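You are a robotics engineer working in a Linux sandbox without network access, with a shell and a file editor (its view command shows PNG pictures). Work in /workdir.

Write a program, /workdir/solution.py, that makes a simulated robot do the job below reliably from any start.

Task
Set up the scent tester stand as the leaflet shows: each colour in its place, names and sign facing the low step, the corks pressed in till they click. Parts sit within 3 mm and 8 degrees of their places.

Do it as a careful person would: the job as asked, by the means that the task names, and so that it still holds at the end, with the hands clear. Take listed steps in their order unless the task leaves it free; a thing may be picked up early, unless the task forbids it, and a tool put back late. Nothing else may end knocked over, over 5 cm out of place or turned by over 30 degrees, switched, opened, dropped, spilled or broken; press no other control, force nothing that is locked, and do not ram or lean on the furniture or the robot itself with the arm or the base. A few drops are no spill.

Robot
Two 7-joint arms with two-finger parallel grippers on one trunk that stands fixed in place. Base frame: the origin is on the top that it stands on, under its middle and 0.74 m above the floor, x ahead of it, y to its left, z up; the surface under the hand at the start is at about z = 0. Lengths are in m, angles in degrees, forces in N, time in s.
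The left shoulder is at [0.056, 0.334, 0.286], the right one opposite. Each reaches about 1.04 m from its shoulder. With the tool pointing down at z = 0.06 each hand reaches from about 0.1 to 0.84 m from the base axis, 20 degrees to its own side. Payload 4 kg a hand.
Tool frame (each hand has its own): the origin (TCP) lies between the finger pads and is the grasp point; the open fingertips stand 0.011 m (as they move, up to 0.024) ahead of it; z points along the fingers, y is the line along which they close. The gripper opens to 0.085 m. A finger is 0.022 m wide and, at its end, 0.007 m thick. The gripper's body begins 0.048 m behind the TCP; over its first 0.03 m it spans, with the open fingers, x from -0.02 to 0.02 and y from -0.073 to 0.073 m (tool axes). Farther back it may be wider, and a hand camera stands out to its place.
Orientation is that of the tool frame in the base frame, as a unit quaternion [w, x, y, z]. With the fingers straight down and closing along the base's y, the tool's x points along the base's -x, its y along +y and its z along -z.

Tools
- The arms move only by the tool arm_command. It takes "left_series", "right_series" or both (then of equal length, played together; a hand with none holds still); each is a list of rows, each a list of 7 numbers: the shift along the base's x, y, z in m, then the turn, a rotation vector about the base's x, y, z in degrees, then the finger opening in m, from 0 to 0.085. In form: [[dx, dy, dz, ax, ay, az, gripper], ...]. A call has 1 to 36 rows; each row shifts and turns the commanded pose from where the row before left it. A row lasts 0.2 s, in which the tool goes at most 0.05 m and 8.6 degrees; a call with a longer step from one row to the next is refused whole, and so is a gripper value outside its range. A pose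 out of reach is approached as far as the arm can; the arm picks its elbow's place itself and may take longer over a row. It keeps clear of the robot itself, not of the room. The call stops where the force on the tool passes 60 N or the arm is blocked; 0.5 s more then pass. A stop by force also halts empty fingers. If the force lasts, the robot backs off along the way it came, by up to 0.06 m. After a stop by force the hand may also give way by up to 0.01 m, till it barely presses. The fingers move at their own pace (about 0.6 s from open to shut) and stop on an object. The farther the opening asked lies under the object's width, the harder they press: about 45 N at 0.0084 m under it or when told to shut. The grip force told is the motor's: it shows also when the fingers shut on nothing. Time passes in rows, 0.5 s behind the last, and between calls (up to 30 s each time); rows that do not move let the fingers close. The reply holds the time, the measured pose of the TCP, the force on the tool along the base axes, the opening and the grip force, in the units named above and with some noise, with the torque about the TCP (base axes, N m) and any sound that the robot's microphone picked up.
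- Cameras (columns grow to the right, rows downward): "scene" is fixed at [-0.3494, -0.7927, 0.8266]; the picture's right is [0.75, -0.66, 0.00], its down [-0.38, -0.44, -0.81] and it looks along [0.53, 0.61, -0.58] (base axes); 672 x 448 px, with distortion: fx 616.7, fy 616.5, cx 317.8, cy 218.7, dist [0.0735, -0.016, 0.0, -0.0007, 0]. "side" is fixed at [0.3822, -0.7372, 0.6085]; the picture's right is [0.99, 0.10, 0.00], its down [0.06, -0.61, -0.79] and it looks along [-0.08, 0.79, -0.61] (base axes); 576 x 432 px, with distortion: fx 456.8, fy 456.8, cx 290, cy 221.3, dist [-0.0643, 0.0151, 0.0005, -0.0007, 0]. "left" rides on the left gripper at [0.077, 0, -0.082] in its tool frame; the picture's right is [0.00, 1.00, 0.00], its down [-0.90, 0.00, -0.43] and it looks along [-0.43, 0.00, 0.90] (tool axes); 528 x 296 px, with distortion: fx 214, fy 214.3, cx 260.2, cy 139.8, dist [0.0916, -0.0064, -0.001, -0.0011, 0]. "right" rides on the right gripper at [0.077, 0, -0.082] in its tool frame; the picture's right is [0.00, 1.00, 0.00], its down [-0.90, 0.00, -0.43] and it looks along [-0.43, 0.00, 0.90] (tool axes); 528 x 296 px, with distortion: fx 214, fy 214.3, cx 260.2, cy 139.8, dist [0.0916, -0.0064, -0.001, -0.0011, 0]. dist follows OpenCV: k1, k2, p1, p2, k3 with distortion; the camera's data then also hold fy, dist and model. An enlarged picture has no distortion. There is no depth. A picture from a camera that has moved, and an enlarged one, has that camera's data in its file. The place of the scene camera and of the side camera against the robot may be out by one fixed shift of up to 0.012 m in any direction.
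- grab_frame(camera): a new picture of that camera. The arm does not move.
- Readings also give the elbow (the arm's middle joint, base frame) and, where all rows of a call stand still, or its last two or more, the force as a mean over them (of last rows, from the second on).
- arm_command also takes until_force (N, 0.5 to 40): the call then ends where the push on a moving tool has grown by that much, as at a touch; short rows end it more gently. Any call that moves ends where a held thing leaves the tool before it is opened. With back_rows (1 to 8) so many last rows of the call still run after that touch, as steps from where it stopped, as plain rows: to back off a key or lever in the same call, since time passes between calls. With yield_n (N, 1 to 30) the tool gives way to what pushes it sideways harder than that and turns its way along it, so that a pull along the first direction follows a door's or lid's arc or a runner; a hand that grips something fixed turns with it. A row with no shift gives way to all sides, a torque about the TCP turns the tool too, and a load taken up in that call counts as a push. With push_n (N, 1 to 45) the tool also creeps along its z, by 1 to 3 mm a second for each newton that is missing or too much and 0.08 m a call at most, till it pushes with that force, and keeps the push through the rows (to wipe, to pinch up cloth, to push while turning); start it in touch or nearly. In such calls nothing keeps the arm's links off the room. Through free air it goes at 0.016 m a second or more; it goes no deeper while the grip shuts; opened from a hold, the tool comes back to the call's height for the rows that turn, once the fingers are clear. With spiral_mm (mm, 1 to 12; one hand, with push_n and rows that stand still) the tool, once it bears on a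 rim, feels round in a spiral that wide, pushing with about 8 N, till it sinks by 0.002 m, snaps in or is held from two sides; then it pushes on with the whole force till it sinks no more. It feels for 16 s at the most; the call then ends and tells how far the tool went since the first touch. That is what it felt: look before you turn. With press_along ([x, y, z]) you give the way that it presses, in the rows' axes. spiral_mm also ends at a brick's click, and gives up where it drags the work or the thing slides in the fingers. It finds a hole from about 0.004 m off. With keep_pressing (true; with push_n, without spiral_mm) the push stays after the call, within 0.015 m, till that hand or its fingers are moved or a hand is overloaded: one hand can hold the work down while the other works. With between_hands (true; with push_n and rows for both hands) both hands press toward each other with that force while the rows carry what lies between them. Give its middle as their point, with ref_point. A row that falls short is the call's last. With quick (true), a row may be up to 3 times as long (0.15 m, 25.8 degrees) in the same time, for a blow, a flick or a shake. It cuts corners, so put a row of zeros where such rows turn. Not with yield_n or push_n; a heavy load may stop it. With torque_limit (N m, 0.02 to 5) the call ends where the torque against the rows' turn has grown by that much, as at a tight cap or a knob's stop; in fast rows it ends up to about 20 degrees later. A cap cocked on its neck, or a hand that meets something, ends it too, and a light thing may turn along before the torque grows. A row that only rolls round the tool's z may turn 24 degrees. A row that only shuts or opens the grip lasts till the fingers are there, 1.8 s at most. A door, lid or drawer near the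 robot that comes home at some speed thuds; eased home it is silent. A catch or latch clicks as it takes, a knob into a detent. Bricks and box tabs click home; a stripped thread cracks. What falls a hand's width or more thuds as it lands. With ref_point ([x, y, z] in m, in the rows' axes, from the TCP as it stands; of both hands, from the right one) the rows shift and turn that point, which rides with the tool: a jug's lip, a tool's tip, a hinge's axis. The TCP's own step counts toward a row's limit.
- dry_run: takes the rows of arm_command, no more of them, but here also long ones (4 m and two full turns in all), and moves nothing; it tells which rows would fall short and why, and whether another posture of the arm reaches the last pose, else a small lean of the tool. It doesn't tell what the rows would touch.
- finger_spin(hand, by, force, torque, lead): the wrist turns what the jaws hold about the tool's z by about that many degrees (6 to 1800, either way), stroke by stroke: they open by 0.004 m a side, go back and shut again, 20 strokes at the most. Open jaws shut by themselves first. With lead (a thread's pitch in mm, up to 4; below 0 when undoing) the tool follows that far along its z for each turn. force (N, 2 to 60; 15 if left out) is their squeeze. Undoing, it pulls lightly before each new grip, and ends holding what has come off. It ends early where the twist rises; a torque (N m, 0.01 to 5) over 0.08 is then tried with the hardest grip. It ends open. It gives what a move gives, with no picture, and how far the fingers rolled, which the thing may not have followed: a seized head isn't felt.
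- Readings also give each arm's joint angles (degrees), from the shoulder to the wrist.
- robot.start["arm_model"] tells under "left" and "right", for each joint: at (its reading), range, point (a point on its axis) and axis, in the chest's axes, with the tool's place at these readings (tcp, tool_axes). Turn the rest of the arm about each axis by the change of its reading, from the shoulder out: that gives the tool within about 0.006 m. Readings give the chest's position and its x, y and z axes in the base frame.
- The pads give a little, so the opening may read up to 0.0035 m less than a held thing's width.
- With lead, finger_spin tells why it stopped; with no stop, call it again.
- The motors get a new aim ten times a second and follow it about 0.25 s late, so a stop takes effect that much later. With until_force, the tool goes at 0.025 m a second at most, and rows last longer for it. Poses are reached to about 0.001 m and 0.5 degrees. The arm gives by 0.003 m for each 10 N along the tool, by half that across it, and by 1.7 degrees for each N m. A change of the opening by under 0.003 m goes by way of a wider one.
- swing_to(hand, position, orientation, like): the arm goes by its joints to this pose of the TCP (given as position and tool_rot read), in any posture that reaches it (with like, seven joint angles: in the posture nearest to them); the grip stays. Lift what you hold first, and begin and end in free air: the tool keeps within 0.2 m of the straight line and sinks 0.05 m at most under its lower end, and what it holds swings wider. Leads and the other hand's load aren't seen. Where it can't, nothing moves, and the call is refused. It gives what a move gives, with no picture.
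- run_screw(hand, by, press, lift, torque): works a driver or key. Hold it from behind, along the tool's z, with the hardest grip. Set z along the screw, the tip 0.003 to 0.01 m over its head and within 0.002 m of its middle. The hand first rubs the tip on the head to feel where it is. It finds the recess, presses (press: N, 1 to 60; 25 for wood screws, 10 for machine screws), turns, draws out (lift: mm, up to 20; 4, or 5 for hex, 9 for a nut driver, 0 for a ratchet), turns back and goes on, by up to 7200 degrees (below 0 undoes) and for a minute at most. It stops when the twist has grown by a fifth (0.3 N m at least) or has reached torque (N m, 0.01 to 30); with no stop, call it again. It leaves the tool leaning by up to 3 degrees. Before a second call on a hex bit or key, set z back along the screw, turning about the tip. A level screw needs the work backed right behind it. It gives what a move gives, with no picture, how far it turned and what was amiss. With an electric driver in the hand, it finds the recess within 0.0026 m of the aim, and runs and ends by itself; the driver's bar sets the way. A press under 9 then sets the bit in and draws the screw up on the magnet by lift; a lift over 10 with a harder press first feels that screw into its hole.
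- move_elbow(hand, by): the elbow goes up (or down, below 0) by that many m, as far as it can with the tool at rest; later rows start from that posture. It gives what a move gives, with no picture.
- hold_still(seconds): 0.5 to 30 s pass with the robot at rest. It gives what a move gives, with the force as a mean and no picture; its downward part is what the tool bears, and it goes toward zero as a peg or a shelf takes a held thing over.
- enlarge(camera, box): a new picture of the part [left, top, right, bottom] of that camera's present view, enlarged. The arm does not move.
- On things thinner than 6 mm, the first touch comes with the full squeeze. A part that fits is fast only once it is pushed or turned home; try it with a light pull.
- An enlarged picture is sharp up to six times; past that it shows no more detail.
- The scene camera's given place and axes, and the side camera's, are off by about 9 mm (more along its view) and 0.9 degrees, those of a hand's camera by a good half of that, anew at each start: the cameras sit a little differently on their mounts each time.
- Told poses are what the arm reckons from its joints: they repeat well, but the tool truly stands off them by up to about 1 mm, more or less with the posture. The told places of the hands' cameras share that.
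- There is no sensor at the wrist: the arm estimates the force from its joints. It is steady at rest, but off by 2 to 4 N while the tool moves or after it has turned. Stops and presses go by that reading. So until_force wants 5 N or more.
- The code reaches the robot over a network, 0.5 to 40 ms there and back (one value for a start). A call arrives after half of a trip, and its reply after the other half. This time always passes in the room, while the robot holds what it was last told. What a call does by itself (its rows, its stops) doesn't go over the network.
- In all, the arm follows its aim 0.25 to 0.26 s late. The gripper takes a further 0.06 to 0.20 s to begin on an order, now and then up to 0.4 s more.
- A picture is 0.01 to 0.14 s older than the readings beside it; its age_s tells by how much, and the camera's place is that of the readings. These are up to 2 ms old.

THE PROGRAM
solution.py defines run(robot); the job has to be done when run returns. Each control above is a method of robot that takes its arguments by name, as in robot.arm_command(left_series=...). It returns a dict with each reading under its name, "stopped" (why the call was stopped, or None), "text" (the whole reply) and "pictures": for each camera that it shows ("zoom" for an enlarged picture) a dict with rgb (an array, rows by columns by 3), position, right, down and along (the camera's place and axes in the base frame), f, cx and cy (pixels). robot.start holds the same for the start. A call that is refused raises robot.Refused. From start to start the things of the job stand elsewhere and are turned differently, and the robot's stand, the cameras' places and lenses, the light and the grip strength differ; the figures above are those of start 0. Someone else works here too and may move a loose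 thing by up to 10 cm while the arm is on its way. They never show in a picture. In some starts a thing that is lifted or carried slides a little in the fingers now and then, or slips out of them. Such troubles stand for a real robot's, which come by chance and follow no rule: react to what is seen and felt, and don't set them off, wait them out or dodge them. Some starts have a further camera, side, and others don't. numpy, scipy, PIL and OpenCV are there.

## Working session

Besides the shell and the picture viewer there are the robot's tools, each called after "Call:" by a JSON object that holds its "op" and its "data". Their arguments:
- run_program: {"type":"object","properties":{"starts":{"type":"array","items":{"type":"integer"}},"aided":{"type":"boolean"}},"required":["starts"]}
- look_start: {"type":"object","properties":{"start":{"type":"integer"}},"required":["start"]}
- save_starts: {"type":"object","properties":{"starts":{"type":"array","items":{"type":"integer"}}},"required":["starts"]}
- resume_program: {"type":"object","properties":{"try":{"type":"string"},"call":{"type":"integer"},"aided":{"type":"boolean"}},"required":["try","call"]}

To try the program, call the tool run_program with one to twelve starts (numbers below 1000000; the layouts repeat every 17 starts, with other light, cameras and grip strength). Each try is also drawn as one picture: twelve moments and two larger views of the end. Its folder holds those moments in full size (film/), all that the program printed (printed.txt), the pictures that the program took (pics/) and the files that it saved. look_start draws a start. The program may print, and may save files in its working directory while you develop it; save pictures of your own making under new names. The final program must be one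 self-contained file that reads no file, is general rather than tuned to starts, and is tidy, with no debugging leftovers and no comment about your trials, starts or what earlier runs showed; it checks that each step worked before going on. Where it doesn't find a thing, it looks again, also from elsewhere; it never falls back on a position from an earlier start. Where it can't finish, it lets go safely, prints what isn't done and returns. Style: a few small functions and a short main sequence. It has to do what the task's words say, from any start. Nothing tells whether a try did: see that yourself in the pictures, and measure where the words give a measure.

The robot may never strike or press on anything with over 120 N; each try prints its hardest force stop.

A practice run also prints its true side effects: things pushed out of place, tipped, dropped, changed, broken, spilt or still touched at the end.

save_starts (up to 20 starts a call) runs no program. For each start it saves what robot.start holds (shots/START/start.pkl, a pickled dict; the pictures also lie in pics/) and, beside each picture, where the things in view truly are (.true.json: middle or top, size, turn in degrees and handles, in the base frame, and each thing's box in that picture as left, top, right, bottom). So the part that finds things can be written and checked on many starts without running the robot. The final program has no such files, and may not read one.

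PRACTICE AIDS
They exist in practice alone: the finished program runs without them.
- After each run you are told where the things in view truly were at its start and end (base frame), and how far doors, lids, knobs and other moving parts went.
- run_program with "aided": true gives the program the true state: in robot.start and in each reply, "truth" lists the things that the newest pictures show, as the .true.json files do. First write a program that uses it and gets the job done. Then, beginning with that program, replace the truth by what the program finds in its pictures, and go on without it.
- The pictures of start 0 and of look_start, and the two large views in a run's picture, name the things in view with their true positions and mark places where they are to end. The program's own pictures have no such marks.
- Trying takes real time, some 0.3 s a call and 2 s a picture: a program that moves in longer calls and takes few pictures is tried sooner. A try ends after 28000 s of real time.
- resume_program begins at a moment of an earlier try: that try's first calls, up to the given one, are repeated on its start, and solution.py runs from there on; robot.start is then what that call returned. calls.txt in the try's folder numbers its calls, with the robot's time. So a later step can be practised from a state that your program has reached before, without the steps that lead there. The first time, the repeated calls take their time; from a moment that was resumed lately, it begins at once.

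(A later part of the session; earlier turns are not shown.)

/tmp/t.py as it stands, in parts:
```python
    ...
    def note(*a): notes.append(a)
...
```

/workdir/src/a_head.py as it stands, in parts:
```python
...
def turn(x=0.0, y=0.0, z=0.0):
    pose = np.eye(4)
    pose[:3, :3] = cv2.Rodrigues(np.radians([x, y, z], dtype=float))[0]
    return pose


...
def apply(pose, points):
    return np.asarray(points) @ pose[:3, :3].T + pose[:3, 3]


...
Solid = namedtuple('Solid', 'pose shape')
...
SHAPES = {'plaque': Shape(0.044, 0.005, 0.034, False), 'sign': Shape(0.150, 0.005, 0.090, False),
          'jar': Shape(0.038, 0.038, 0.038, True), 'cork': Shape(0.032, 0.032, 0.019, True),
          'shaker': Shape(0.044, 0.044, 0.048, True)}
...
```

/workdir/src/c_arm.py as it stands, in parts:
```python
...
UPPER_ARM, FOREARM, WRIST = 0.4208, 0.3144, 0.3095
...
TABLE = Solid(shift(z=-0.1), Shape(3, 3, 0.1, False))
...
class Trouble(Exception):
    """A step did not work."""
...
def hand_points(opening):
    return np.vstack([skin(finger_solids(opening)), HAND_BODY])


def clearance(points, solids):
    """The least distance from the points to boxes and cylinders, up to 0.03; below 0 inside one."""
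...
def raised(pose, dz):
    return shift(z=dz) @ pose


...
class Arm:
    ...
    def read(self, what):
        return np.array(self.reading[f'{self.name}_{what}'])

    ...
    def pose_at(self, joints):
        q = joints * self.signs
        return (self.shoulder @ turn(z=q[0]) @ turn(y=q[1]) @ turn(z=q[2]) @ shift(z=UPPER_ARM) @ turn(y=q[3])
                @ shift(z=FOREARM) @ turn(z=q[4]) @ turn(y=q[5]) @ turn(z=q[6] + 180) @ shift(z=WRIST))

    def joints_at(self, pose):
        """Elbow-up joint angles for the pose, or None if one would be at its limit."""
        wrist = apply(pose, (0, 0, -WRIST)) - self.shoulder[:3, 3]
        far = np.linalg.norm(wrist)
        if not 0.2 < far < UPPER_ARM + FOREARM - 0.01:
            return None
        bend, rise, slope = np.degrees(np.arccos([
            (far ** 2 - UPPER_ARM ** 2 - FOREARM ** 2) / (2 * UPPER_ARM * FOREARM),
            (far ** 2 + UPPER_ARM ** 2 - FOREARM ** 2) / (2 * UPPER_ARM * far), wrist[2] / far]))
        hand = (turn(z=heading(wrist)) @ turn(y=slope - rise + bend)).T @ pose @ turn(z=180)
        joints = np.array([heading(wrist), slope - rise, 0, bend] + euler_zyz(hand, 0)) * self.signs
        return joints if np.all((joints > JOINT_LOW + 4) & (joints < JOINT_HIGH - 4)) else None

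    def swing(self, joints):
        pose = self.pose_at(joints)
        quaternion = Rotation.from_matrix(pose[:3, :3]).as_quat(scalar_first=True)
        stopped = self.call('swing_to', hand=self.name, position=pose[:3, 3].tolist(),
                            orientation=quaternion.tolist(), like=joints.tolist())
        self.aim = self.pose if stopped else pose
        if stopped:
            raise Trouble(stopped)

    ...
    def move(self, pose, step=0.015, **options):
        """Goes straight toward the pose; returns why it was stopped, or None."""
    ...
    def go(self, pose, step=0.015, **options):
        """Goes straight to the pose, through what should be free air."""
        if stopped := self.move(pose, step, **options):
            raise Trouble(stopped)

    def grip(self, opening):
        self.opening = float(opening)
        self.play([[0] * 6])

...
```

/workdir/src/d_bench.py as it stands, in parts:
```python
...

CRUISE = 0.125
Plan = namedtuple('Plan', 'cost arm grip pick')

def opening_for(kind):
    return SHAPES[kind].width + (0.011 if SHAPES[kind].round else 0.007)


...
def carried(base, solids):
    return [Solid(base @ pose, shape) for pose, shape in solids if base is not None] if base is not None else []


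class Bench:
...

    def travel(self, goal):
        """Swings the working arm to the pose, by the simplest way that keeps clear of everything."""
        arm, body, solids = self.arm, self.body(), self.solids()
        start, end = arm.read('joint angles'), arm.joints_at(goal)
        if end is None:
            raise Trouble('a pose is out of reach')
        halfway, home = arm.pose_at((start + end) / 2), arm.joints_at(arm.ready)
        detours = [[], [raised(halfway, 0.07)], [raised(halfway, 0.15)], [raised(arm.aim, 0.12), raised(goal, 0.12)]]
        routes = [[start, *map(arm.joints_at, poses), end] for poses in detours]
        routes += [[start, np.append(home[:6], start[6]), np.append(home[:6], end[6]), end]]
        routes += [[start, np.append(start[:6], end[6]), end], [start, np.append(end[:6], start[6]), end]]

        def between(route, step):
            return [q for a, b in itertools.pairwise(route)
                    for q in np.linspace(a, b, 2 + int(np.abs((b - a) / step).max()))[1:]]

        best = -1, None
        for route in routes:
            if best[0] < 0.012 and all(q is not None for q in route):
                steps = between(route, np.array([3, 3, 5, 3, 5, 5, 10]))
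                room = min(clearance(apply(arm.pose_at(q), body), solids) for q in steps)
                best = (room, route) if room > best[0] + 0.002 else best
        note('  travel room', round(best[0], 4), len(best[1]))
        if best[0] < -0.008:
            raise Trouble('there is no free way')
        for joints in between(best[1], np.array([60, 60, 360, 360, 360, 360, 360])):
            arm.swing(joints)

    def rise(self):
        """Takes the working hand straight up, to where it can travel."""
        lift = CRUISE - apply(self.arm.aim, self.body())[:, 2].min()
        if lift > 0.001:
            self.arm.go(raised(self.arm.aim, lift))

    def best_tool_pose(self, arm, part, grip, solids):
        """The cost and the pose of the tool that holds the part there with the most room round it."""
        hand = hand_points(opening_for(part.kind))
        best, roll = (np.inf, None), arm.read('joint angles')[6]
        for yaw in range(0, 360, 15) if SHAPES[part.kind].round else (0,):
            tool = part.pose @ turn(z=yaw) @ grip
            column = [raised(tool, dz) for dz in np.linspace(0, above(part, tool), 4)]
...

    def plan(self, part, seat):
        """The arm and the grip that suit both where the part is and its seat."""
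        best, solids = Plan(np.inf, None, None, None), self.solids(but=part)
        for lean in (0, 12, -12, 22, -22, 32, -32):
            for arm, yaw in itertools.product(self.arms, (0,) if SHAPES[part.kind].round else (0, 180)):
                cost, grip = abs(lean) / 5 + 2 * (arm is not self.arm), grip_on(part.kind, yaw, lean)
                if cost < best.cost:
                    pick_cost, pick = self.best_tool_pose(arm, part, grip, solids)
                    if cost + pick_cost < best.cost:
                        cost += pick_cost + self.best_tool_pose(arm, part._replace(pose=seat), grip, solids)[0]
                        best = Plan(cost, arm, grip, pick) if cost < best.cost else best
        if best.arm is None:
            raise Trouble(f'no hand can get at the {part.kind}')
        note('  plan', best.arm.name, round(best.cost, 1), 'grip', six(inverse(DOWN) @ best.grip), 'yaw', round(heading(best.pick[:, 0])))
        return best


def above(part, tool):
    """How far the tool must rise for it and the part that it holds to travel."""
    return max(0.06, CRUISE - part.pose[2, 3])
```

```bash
    return apply(pose, corners((-half, half), (-half, half), (0, height)))


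def sweep(bench):
    """Views of the table from along the working arm's side of it."""
    views = []
    for y in (0.38, 0.22, 0.06, -0.1):
        bench.travel(upright(0.35, y * bench.arm.side, 0.32, -90 * bench.arm.side))
        views.append(bench.arm.look())
    return views


def calibrate(bench):
    """Finds how the working hand's camera sits, and the block's exact pose, from four views of the block."""
    arm, block, views = bench.arm, bench.block, []
    outward = heading(block[:3, 3] - arm.shoulder[:3, 3])
    for yaw, aside in ((-90, 0.05), (-90, -0.05), (0, 0), (90, 0)):
        pose = upright(*block[:2, 3], 0.19, outward + yaw * arm.side) @ shift(0.025, aside)
        if arm.joints_at(pose) is not None:
            bench.travel(pose)
            views.append(arm.look(placed(block, BLOCK_EDGES)[:, :3]))

    def moved(x):
        return block @ nudge([x[6], x[7], 0, 0, 0, x[8]])

    x, share = fit(lambda x: [(view.remount(x[:6]), placed(moved(x), BLOCK_EDGES)) for view in views],
                   [4, 4, 4, 0.5, 0.5, 0.5, 10, 10, 3], [20, 16, 12, 8, 6, 4, 3, 2, 2])
    note('calib', arm.name, x, share, xyy(moved(x)))
    if share < 0.75:
        raise Trouble('the block was not found')
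    arm.mount, bench.block = x[:6], moved(x)


def find_leaflet(mosaic):
    pose = mosaic.search(LEAFLET_LINES, range(-110, -69, 2))
    return fit_pose(mosaic.views, LEAFLET_EDGES, pose, [20, 5, 0, 0, 0, 2], [16, 8, 4, 2, 2])[0]


def take_stock(bench, views):
    """Brings the list of round parts on the table up to date with these views."""
    hidden = [hull(solid) for solid in bench.fixtures() + [solid_of(part) for part in bench.on_block()]]
    found = find_standing(Mosaic([view.hide(hidden) for view in views]))
    for part in reversed(found):
        bench.loose = [other for other in bench.loose if not SHAPES[other.kind].round or (
            gap(other.pose, part.pose) > 0.025 and (part.kind == 'cork' or other[:2] != part[:2]))]
        bench.loose.insert(0, part)
    note('stock', [(p.kind, p.colour, *(p.pose[:2, 3] * 1000).round().astype(int).tolist()) for p in found])


def survey(bench):
    """Finds the block, the leaflet, the rack and all parts."""
    views = []
    for arm in bench.arms:
        bench.use(arm)
        new = sweep(bench)
        if not views:
            mosaic = Mosaic(new)
            bench.block, bench.leaflet = mosaic.search(BLOCK_EDGES, range(0, 360, 3)), find_leaflet(mosaic)
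        calibrate(bench)
        views += [view.remount(arm.mount) for view in new]
    mosaic = Mosaic(views)
    bench.leaflet = find_leaflet(mosaic)
    bench.rack, share = fit_pose(views, RACK_EDGES, mosaic.search(RACK_EDGES, range(0, 360, 3)), [3, 3, 0, 0, 0, 2], [4, 2, 2])
    note('rack', xyy(bench.rack), share, 'leaflet', xyy(bench.leaflet))
    if share < 0.5:
        raise Trouble('the rack was not found')
    bench.loose = find_plates(mosaic, bench.rack)
    take_stock(bench, views)


def look_round(bench, spot):
    """Looks at the table round a spot from two sides."""
    arm, views = bench.arm, []
    outward = heading(spot[:3, 3] - arm.shoulder[:3, 3])
    for yaw in (-70, 70):
        poses = [upright(*(spot[:2, 3] + share * (arm.ready - spot)[:2, 3]), 0.28, outward + yaw) for share in (0, 0.25, 0.5, 1)]
        bench.travel(next(pose for pose in poses if arm.joints_at(pose) is not None
                          and clearance(apply(pose, bench.body()), bench.solids()) > 0.02))
        views.append(arm.look())
    take_stock(bench, views)


def find(bench, kind, colour):
    """A loose part for this seat. Where none is known, the table is searched again."""
    for arm in [None] + sorted(bench.arms, key=lambda arm: arm is not bench.arm):
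        if arm is not None:
            bench.use(arm)
            take_stock(bench, sweep(bench))
        parts = [part for part in bench.loose if part.kind == kind and part.colour in (colour, None)]
        if parts:
            return min(parts, key=lambda part: gap(part.pose, bench.arm.ready))
    raise Trouble('it was not found')


# ---------------------------------------------------------------- moving the parts


def pick(bench, part, seat):
    """Takes the part up, after a close look at where it is."""
    _, arm, grip, tool = bench.plan(part, seat)
    shape = SHAPES[part.kind]
    bench.use(arm)
    arm.grip(opening_for(part.kind))
    bench.travel(raised(tool, above(part, tool)))
    arm.go(raised(tool, 0.055), until_force=10)
    view = arm.look(around(part.pose, shape.length / 2 + 0.012, shape.height))
    pose, share = fit_part(view, part, [3, 3, 0, 0, 0, 0 if shape.round else 1], sunk=-1 if shape.round else 0.013)
    note('  seen', six(inverse(part.pose) @ pose), round(share, 2), truth_of(arm, part.kind, part.colour, pose))
    bench.loose = [other for other in bench.loose if other is not part]
    bench.last_seen = part
    if share < 0.5 or gap(pose, part.pose) > 0.008:
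        raise Trouble('it is not where it was')
    tool = pose @ inverse(part.pose) @ tool
    arm.go(raised(tool, 0.04))
    arm.go(tool, step=0.004, until_force=8)
    arm.grip(0)
    if abs(arm.read('width') - shape.width) > 0.003:
        raise Trouble('the grip missed it')
    bench.held = part._replace(pose=inverse(grip))
    arm.go(raised(tool, 0.02), step=0.004)
    bench.rise()


def look_at_seat(bench, seat):
    """Measures, in one picture, where the block is and how the held part sits in the fingers."""
    arm, part = bench.arm, bench.held
    shape = SHAPES[part.kind]
    in_air = part._replace(pose=arm.pose @ part.pose)
    view = arm.look(np.vstack([around(seat, 0.06, HOLE), hull(solid_of(in_air))]))
    in_air = part._replace(pose=arm.pose @ part.pose)
    pose, share = fit_part(view, in_air, [3, 0.5, 3, 0, 4, 0], (8, 6, 4, 2, 2))
    view.hide([hull(solid_of(other)) for other in bench.on_block() + [in_air]])
    block, block_share = fit_pose([view], BLOCK_EDGES, bench.block, [3, 3, 0, 0, 0, 1], (8, 4, 2, 2))
    note('  in hand', six(inverse(in_air.pose) @ pose), round(share, 2), 'block', six(inverse(bench.block) @ block)[[0, 1, 5]], round(block_share, 2), truth_of(arm, part.kind, part.colour, pose))
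    if block_share < 0.5:
        raise Trouble('the block is not where it was')
    bench.block = block


def put(bench, key):
    """Sets the held part into its seat, and lets go."""
    arm, part = bench.arm, bench.held
    seat = bench.block @ SEATS[key]
    _, tool = bench.best_tool_pose(arm, part._replace(pose=seat), inverse(part.pose), bench.solids())
    if tool is None:
        raise Trouble('the hand cannot get at the seat')
    bench.travel(raised(tool, above(part._replace(pose=seat), tool)))
    arm.go(raised(tool, 0.035), until_force=10)
    look_at_seat(bench, seat)
    tool = bench.block @ SEATS[key] @ inverse(seat) @ tool
    arm.go(raised(tool, 0.015), until_force=10)
    arm.heard.clear()
    arm.move(raised(tool, -0.005), step=0.002, until_force=8)
    note('  stop', six(inverse(tool) @ arm.pose), arm.heard)
    if arm.pose[2, 3] - tool[2, 3] > 0.003:
        arm.play([[0] * 6] * 3, push_n=10, spiral_mm=4, press_along=[0, 0, -1])
        arm.aim = arm.pose
        note('  spiral', six(inverse(tool) @ arm.pose), arm.heard, arm.reading['text'].split('\n')[-1])
    if part.kind == 'cork' and 'snap' not in arm.heard:
        arm.move(raised(arm.aim, -0.01), step=0.001, until_force=18)
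        note('  press', six(inverse(tool) @ arm.pose), arm.heard)
    arm.grip(opening_for(part.kind))
    bench.held = None
    arm.go(raised(arm.aim, 0.055))
    seat = bench.block @ SEATS[key]
    view = arm.look(around(seat, SHAPES[part.kind].length / 2 + 0.012, SHAPES[part.kind].height + 0.01))
    pose, share = fit_part(view, part._replace(pose=seat), [2, 2, 3, 0, 0, 0], (8, 4, 2, 2), sunk=0 if part.kind == 'cork' else HOLE)
    note('  check', six(inverse(seat) @ pose), round(share, 2), arm.heard, truth_of(arm, part.kind, key[1], pose))
    bench.seated.append(key)
    bench.rise()


def recover(bench):
    arm = bench.arm
    arm.call('hold_still', seconds=1)
    arm.look()
    if bench.held is not None and arm.read('width') > 0.002:
        raise SystemExit('still holding')
    bench.held = None
    arm.grip(max(arm.opening, arm.read('width') + 0.008))
    bench.rise()
    arm.grip(0.085)
    look_round(bench, arm.aim)


def install(bench, kind, colour=None):
    for _ in range(3):
        note('==', kind, colour)
        try:
            pick(bench, find(bench, kind, colour), bench.block @ SEATS[kind, colour])
            put(bench, (kind, colour))
            return
        except Trouble as trouble:
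            note('TROUBLE', trouble, truth_of(bench.arm, kind, colour, None))
            recover(bench)
    print('not done', kind, colour)


def run(robot):
    bench = Bench(robot)
    bench.use(bench.arms[1])
    survey(bench)
    for kind in ('plaque', 'jar', 'cork'):
        for colour in PLAN:
            install(bench, kind, colour)
    install(bench, 'sign')
    install(bench, 'shaker')
    bench.use(None)
E
python3 - <<'E'
s=open('/workdir/dev/tail.py').read()
s=s.replace("class _Proxy:","""_truth = {}
def truth_of(arm, kind, colour, pose):
    name = {'plaque': f'{colour} name plaque', 'jar': f'{colour} scent tester', 'sign': 'tester sign', 'shaker': 'steel shaker'}.get(kind)
    t = _truth.get(name)
    if t is None: return ''
    if pose is None: return t
    return f"| off truth {(apply(pose, (0, 0, SHAPES[kind].height / 2)) - t['centre']) * 1000} tilt {t['tilt']}"
class _Proxy:""").replace("            keep = dict(r)\n","            keep = dict(r)\n            _truth.update({t['name']: t for t in r.get('truth') or []})\n")
s=s.replace("""            if name != 'hold_still':""","""            if r.get('stopped'): r = {**r}; short = str(r['stopped'])[:110]
            if name != 'hold_still' or extra:""").replace("'STOP ' + str(r['stopped']) if","'STOP ' + short if")
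open('/workdir/dev/tail.py','w').write(s)
E
cat > build.sh <<'E'
#!/bin/sh
cd /workdir; cat src/[a-z]_*.py dev/tail.py > solution.py; python3 -m py_compile solution.py
E
chmod +x build.sh; ./build.sh
cat > /tmp/t.py <<'E'
exec(open('/workdir/dev/h.py').read())
big=pickle.load(open('/tmp/big.pkl','rb')); out={}
for s in map(int,sys.argv[1:]):
    R=Rec(f'009_start{s}'); V=survey_views(f'009_start{s}'); b=Bench(R); b.block,b.rack,b.leaflet=big[s]
    print('=====',s)
    b.loose=find_plates(Mosaic(V),b.rack); take_stock(b,V); out[s]=b.loose
    b.arm=b.arms[0]; note0=note; notes=[]
    def note(*a): notes.append(a)
    for key in [(k,c) for k in('plaque','jar','cork') for c in PLAN]+[('sign',None),('shaker',None)]:
        t=time.time(); p=min([p for p in b.loose if p.kind==key[0] and p.colour in(key[1],None)],key=lambda p:gap(p.pose,b.arm.ready))
        try:
            pl=b.plan(p,b.block@SEATS[key]); b.arm=pl.arm
            lean=round(np.degrees(np.arccos(-pl.grip[2,2])))
            if pl.cost>3.2 or lean: print(key,xyy(p.pose)[:2],pl.arm.name,round(pl.cost,1),'lean',lean,round(time.time()-t,1))
        except Trouble as e: print(key,xyy(p.pose),e,'!!!!!!')
        b.loose=[o for o in b.loose if o is not p]; b.seated.append(key)
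    note=note0
E
python3 /tmp/t.py 1 2 3 6 8 9 11 13 | cut -c1-330
```

```text
===== 1
stock [('jar', 'yellow', 184, -68), ('jar', 'red', 354, -406), ('jar', 'blue', 306, -278), ('jar', 'black', 452, -176), ('jar', 'green', 466, -366), ('jar', 'purple', 376, -330), ('cork', None, 498, 68), ('cork', None, 318, -150), ('cork', None, 494, -272), ('cork', None, 282, -210), ('cork', None, 204, -196), ('cork', None, 256
('plaque', 'blue') [357.95 333.3 ] left 8.5 lean 0 0.1
('plaque', 'yellow') [347.22 274.27] left 6.2 lean 22 0.1
('plaque', 'black') [303.83 343.13] left 3.3 lean 12 0.0
('plaque', 'purple') [368.67 392.33] left 6.5 lean 0 0.1
('jar', 'blue') [ 306. -278.] right 2.6 lean 12 0.4
('cork', 'red') [ 256. -344.] right 4.7 lean 12 0.6
('cork', 'blue') [ 282. -210.] right 4.1 lean 12 0.7
('cork', 'green') [ 494. -272.] right 3.5 lean 0 0.6
('cork', 'yellow') [ 318. -150.] right 3.5 lean 0 0.8
('cork', 'black') [ 204. -196.] right 4.7 lean 12 0.8
('cork', 'purple') [498.  68.] right 3.5 lean 0 0.8
===== 2
stock [('jar', 'yellow', 200, -34), ('jar', 'red', 162, -150), ('jar', 'blue', 72, 214), ('jar', 'purple', 290, -58), ('jar', 'green', -26, -126), ('jar', 'black', 546, -248), ('cork', None, 358, -106), ('cork', None, 100, 22), ('cork', None, 500, -122), ('cork', None, 64, -224), ('cork', None, 156, -292), ('cork', None, 242, -2
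('plaque', 'blue') [321.75 353.57] right 9.0 lean 12 0.1
('plaque', 'green') [259.29 405.77] right 2.9 lean 12 0.0
('plaque', 'yellow') [329.68 294.1 ] right 6.4 lean 22 0.1
('plaque', 'black') [267.23 346.3 ] right 2.9 lean 12 0.0
('plaque', 'purple') [313.81 413.04] left 9.5 lean 22 0.1
('jar', 'red') [ 162. -150.] left 2.8 lean 12 0.3
('jar', 'blue') [ 72. 214.] right 5.1 lean 12 0.4
('jar', 'green') [ -26. -126.] left 3.5 lean 0 0.3
('cork', 'red') [ 242. -248.] right 4.7 lean 12 0.5
('cork', 'blue') [ 156. -292.] left 6.6 lean 12 0.4
('cork', 'green') [100.  22.] left 9.9 lean 22 1.6
('cork', 'yellow') [ 358. -106.] left 3.5 lean 0 0.8
('cork', 'black') [ 500. -122.] left 5.1 lean 12 1.1
('cork', 'purple') [  64. -224.] left 4.1 lean 12 0.3
('shaker', None) [60. 84.] right 4.2 lean 0 0.3
===== 3
stock [('jar', 'yellow', 140, -262), ('jar', 'red', 442, -378), ('jar', 'blue', 448, -200), ('jar', 'purple', 344, -168), ('jar', 'green', 194, -156), ('jar', 'black', 666, -354), ('cork', None, 542, -418), ('cork', None, 390, -100), ('cork', None, 360, -352), ('cork', None, 382, -282), ('cork', None, 280, -158), ('cork', None, 
('plaque', 'blue') [350.66 267.44] right 6.8 lean 0 0.1
('plaque', 'green') [307.01 336.14] right 3.1 lean 12 0.0
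('plaque', 'yellow') [340.17 208.37] right 6.5 lean 22 0.1
('plaque', 'purple') [361.16 326.52] right 9.3 lean 12 0.1
('jar', 'green') [ 194. -156.] left 3.5 lean 0 0.4
('jar', 'yellow') [ 140. -262.] left 2.7 lean 12 0.3
('jar', 'black') [ 666. -354.] right 5.0 lean 12 0.3
('cork', 'red') [ 382. -282.] right 3.5 lean 0 0.8
('cork', 'blue') [ 360. -352.] right 3.5 lean 0 0.5
('cork', 'green') [ 282. -354.] right 4.7 lean 12 0.6
('cork', 'yellow') [ 280. -158.] right 3.5 lean 0 0.7
('cork', 'black') [ 390. -100.] right 3.8 lean 0 0.8
('cork', 'purple') [ 542. -418.] right 3.5 lean 0 0.4
===== 6
stock [('jar', 'yellow', 150, -330), ('jar', 'red', 154, -166), ('jar', 'blue', 302, -288), ('jar', 'black', 8, -248), ('jar', 'purple', 368, -428), ('jar', 'green', 188, -248), ('cork', None, 388, -286), ('cork', None, 366, 102), ('cork', None, 352, -30), ('cork', None, 318, -146), ('cork', None, 64, -144), ('cork', None, 222, 
('plaque', 'blue') [249.55 292.75] right 7.2 lean 0 0.1
('plaque', 'green') [186.5  344.22] right 3.9 lean 0 0.0
('plaque', 'yellow') [258.18 233.38] right 7.1 lean 0 0.1
('plaque', 'purple') [240.92 352.13   6.   -81.73] no hand can get at the plaque !!!!!!
('jar', 'yellow') [ 150. -330.] left 5.4 lean 22 0.5
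('jar', 'black') [   8. -248.] left 5.9 lean 12 0.4
('cork', 'red') [ 388. -286.] right 3.5 lean 0 0.7
('cork', 'blue') [ 222. -384.] left 6.2 lean 12 0.4
('cork', 'green') [366. 102.] left 3.6 lean 0 0.8
('cork', 'yellow') [352. -30.] left 3.6 lean 0 0.8
('cork', 'black') [ 318. -146.] left 3.6 lean 0 0.7
('cork', 'purple') [  64. -144.] left 3.5 lean 0 0.6
('shaker', None) [ 64. 228.] right 5.8 lean 12 0.4
===== 8
stock [('jar', 'yellow', 402, -110), ('jar', 'red', 206, -114), ('jar', 'black', 258, -278), ('jar', 'green', 350, -296), ('jar', 'purple', 392, -30), ('jar', 'blue', 268, -412), ('cork', None, 396, 156), ('cork', None, 442, -216), ('cork', None, 484, -346), ('cork', None, 314, -160), ('cork', None, 424, -316), ('cork', None, 13
('plaque', 'blue') [373.82 299.39] left 7.5 lean 0 0.1
('plaque', 'green') [309.56 349.34] left 3.9 lean 12 0.0
('plaque', 'yellow') [383.86 240.23] left 7.5 lean 22 0.1
('plaque', 'purple') [363.78 358.54] left 7.4 lean 22 0.1
('jar', 'blue') [ 268. -412.] right 3.6 lean 12 0.2
('jar', 'black') [ 258. -278.] right 5.9 lean 12 0.9
('cork', 'red') [ 424. -316.] right 3.5 lean 0 0.5
('cork', 'blue') [ 442. -216.] right 3.5 lean 0 0.7
('cork', 'green') [ 484. -346.] right 3.5 lean 0 0.5
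('cork', 'yellow') [ 314. -160.] right 3.5 lean 0 0.8
('cork', 'black') [ 130. -172.] left 5.7 lean 0 0.7
('cork', 'purple') [396. 156.] left 3.6 lean 0 0.8
('shaker', None) [158. 312.] right 6.4 lean 12 0.5
===== 9
stock [('jar', 'yellow', 144, 24), ('jar', 'red', 352, -256), ('jar', 'purple', 340, -184), ('jar', 'black', 220, -38), ('jar', 'blue', 484, -258), ('jar', 'green', 440, -350), ('cork', None, 488, -166), ('cork', None, 94, -184), ('cork', None, 426, -140), ('cork', None, 250, -184), ('cork', None, 144, -276), ('cork', None, 328,
('plaque', 'blue') [394.67 329.37] left 6.2 lean 0 0.1
('plaque', 'yellow') [425.53 277.92] left 6.2 lean 0 0.1
('plaque', 'purple') [363.8  380.82] left 6.3 lean 0 0.1
('jar', 'blue') [ 484. -258.] left 3.1 lean 12 0.4
('jar', 'green') [ 440. -350.] right 3.4 lean 0 0.2
('jar', 'yellow') [144.  24.] right 2.4 lean 12 0.8
('cork', 'red') [ 328. -432.] right 3.5 lean 0 0.4
('cork', 'blue') [ 250. -184.] right 4.4 lean 12 0.7
('cork', 'green') [ 426. -140.] right 3.5 lean 0 0.8
('cork', 'yellow') [ 488. -166.] right 3.5 lean 0 0.8
('cork', 'black') [ 144. -276.] left 6.3 lean 12 0.3
('cork', 'purple') [  94. -184.] left 3.5 lean 0 0.5
===== 11
stock [('jar', 'yellow', 330, -192), ('jar', 'red', 180, -106), ('jar', 'blue', 370, -294), ('jar', 'purple', 402, -216), ('jar', 'green', 476, -422), ('jar', 'black', 86, -450), ('cork', None, 280, -310), ('cork', None, 428, -306), ('cork', None, 564, -440), ('cork', None, 314, -388), ('cork', None, 152, -208), ('cork', None, 3
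('plaque', 'blue') [366.72 228.79] left 7.3 lean 0 0.1
('plaque', 'yellow') [375.83 169.48] right 6.6 lean 0 0.1
('plaque', 'purple') [357.6  288.09] right 6.8 lean 0 0.1
('jar', 'green') [ 476. -422.] right 3.6 lean 0 0.2
('jar', 'black') [  86. -450.] right 7.9 lean 32 0.2
('cork', 'red') [ 280. -310.] right 4.7 lean 12 0.9
('cork', 'blue') [ 428. -306.] right 3.5 lean 0 0.6
('cork', 'green') [ 314. -388.] right 3.5 lean 0 0.5
('cork', 'yellow') [ 390. -498.] right 3.5 lean 0 0.4
('cork', 'black') [ 152. -208.] left 5.5 lean 0 0.7
('cork', 'purple') [ 564. -440.] right 5.5 lean 0 0.5
===== 13
stock [('jar', 'yellow', 484, -234), ('jar', 'red', 244, -268), ('jar', 'black', 340, -218), ('jar', 'blue', 158, -72), ('jar', 'green', 412, -254), ('jar', 'purple', 188, 26), ('cork', None, 608, -242), ('cork', None, 420, -194), ('cork', None, 432, 198), ('cork', None, 124, -186), ('cork', None, 410, -438), ('cork', None, 142,
('plaque', 'blue') [385.3  342.84] left 7.8 lean 0 0.1
('plaque', 'yellow') [385.88 282.84] left 7.6 lean 22 0.1
('plaque', 'purple') [384.73 402.83] left 7.5 lean 22 0.1
('jar', 'yellow') [ 484. -234.] left 2.6 lean 12 0.5
('cork', 'red') [432. 198.] left 3.6 lean 0 0.8
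('cork', 'blue') [ 420. -194.] left 3.5 lean 0 0.8
('cork', 'green') [ 124. -186.] left 3.6 lean 0 0.6
('cork', 'yellow') [ 608. -242.] right 6.1 lean 12 0.5
('cork', 'black') [ 410. -438.] right 3.5 lean 0 0.5
('cork', 'purple') [ 142. -314.] left 9.7 lean 22 0.5
```

```bash
cd /workdir && python3 - <<'E'
s=open('src/d_bench.py').read()
s=s.replace("CRUISE = 0.125\n","HOVER = 0.06\n")
a=s.index("    def travel(self, goal):"); b=s.index("    def plan(self")
s=s[:a]+'''    def travel(self, goal):
        """Swings the working arm to the pose, by the simplest way that keeps well clear of everything."""
        arm, body = self.arm, self.body()
        solids = self.solids() + [TABLE._replace(pose=raised(TABLE.pose, 0.04))]
        start, end = arm.read('joint angles'), arm.joints_at(goal)
        if end is None:
            raise Trouble('a pose is out of reach')

        def room(steps):
            return min(clearance(apply(arm.pose_at(joints), body), solids) for joints in steps)

        best, enough = (-1, None), min(0.025, room([start, end]) - 0.002)
        for route in arm.routes(start, end):
            this = room(steps_along(route, (3, 3, 5, 3, 5, 5, 10)))
            best = (this, route) if this > best[0] + 0.001 else best
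            if best[0] >= enough:
                break
        note('  travel room', round(best[0], 4), round(enough, 4), len(best[1]))
        if best[0] < min(enough, 0.003):
            raise Trouble('there is no free way')
        for joints in steps_along(best[1], (60, 60, 360, 360, 360, 360, 360)):
            arm.swing(joints)

    def best_tool_pose(self, arm, part, grip, solids):
        """The cost and the pose of the tool that holds the part there with the most room round it."""
        hand = hand_points(opening_for(part.kind))
        best, roll = (np.inf, None), arm.read('joint angles')[6]
        for yaw in range(0, 360, 15) if SHAPES[part.kind].round else (0,):
            tool = part.pose @ turn(z=yaw) @ grip
            column = [raised(tool, dz) for dz in np.linspace(0, HOVER, 4)]
            joints = [arm.joints_at(pose) for pose in column[::3]]
            if any(q is None for q in joints) or any(
                    arm is other and np.abs(tool - pose).max() < 0.1 for other, pose in self.barred):
                continue
            room = min(clearance(apply(pose, hand), solids) for pose in column)
            cost = 1000 * max(0, 0.006 - room) + abs(joints[0][6] - roll) / 200 + max(0, abs(joints[0][6]) - 150) / 20
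            if room > -0.004 and cost < best[0]:
                best = cost, tool
        return best

'''+s[b:]
s=s[:s.index("\n\ndef above(")]
s=s.replace("abs(lean) / 5 + 2","abs(lean) / 3 + 2")
s=s.replace('''    return [Solid(base @ pose, shape) for pose, shape in solids if base is not None] if base is not None else []
''','''    return [] if base is None else [Solid(base @ pose, shape) for pose, shape in solids]


def steps_along(route, step):
    """Joint angles along a route, no farther apart than the step."""
    return [joints for a, b in itertools.pairwise(route)
            for joints in np.linspace(a, b, 2 + int(np.abs((b - a) / step).max()))[1:]]
''')
open('src/d_bench.py','w').write(s)
s=open('src/c_arm.py').read()
s=s.replace('''    def swing(self, joints):''','''    def routes(self, start, end):
        """Yields ways from one set of joint angles to another, the lowest and shortest first."""
        def lifted(joints, dz):
            return self.joints_at(raised(self.pose_at(joints), dz))

        home = self.joints_at(self.ready)
        for lifts in sorted(itertools.product((0, 0.05, 0.11), repeat=2), key=sum):
            first, last = (lifted(q, dz) if dz else q for q, dz in zip((start, end), lifts))
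            if first is not None and last is not None:
                for between in ([], [lifted((first + last) / 2, 0.06)], [np.append(home[:6], (first + last)[6] / 2)]):
                    if all(joints is not None for joints in between):
                        yield [start] + [first] * bool(lifts[0]) + between + [last] * bool(lifts[1]) + [end]

    def swing(self, joints):''')
s=s.replace("UPPER_ARM + FOREARM - 0.01:","UPPER_ARM + FOREARM - 0.008:").replace("JOINT_LOW + 4","JOINT_LOW + 3").replace("JOINT_HIGH - 4","JOINT_HIGH - 3")
open('src/c_arm.py','w').write(s)
s=open('src/e_job.py').read()
s=s.replace("""    bench.travel(raised(tool, above(part, tool)))
    arm.go(raised(tool, 0.055), until_force=10)
""","    bench.travel(raised(tool, HOVER))\n")
s=s.replace("""    arm.go(raised(tool, 0.02), step=0.004)
    bench.rise()
""","    arm.go(raised(tool, HOVER), step=0.006)\n")
s=s.replace("bench.travel(raised(tool, above(part._replace(pose=seat), tool)))","bench.travel(raised(tool, HOVER))")
s=s.replace("arm.go(raised(arm.aim, 0.055))","arm.go(raised(arm.aim, HOVER))").replace("""    bench.seated.append(key)
    bench.rise()
""","    bench.seated.append(key)\n").replace("""    bench.rise()
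    arm.grip(0.085)""","""    arm.move(raised(arm.aim, HOVER))
    arm.grip(0.085)""")
open('src/e_job.py','w').write(s)
E
./build.sh; sed -i 's/pl.cost>3.2 or lean/pl.cost>6 or lean/' /tmp/t.py; python3 /tmp/t.py 1 2 3 6 8 9 11 13 | grep -v stock
```

```text
===== 1
('plaque', 'blue') [357.95 333.3 ] left 6.5 lean 0 0.1
('plaque', 'black') [303.83 343.13] left 4.9 lean 12 0.0
===== 2
('plaque', 'blue') [321.75 353.57] left 7.6 lean 0 0.1
('plaque', 'green') [259.29 405.77] right 6.5 lean 12 0.0
('plaque', 'purple') [313.81 413.04] left 7.7 lean 0 0.1
('jar', 'red') [ 162. -150.] left 4.2 lean 12 0.4
('jar', 'blue') [ 72. 214.] right 6.7 lean 12 0.4
('cork', 'red') [ 242. -248.] right 4.6 lean 12 0.4
('cork', 'blue') [ 156. -292.] left 6.5 lean 12 0.2
('cork', 'green') [100.  22.] left 9.1 lean 22 1.1
('cork', 'purple') [  64. -224.] left 4.1 lean 12 0.3
===== 3
('plaque', 'purple') [361.16 326.52] left 7.6 lean 0 0.1
('jar', 'yellow') [ 140. -262.] left 4.3 lean 12 0.3
('jar', 'black') [ 666. -354.] right 6.6 lean 12 0.4
('cork', 'green') [ 282. -354.] right 4.5 lean 12 0.3
===== 6
('plaque', 'purple') [240.92 352.13   6.   -81.73] no hand can get at the plaque !!!!!!
('jar', 'yellow') [ 150. -330.] left 8.3 lean 22 0.5
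('jar', 'black') [   8. -248.] left 6.0 lean 12 0.3
('cork', 'blue') [ 222. -384.] left 6.1 lean 12 0.3
('shaker', None) [ 64. 228.] right 6.8 lean 12 0.4
===== 8
('jar', 'blue') [ 268. -412.] right 4.7 lean 12 0.3
('jar', 'black') [ 258. -278.] right 5.5 lean 12 0.4
('shaker', None) [158. 312.] right 7.5 lean 12 0.4
===== 9
('cork', 'purple') [ 144. -276.] left 4.3 lean 12 0.3
===== 11
('jar', 'black') [  86. -450.] right 12.2 lean 32 0.2
===== 13
('cork', 'purple') [ 142. -314.] left 10.8 lean 22 0.4
```

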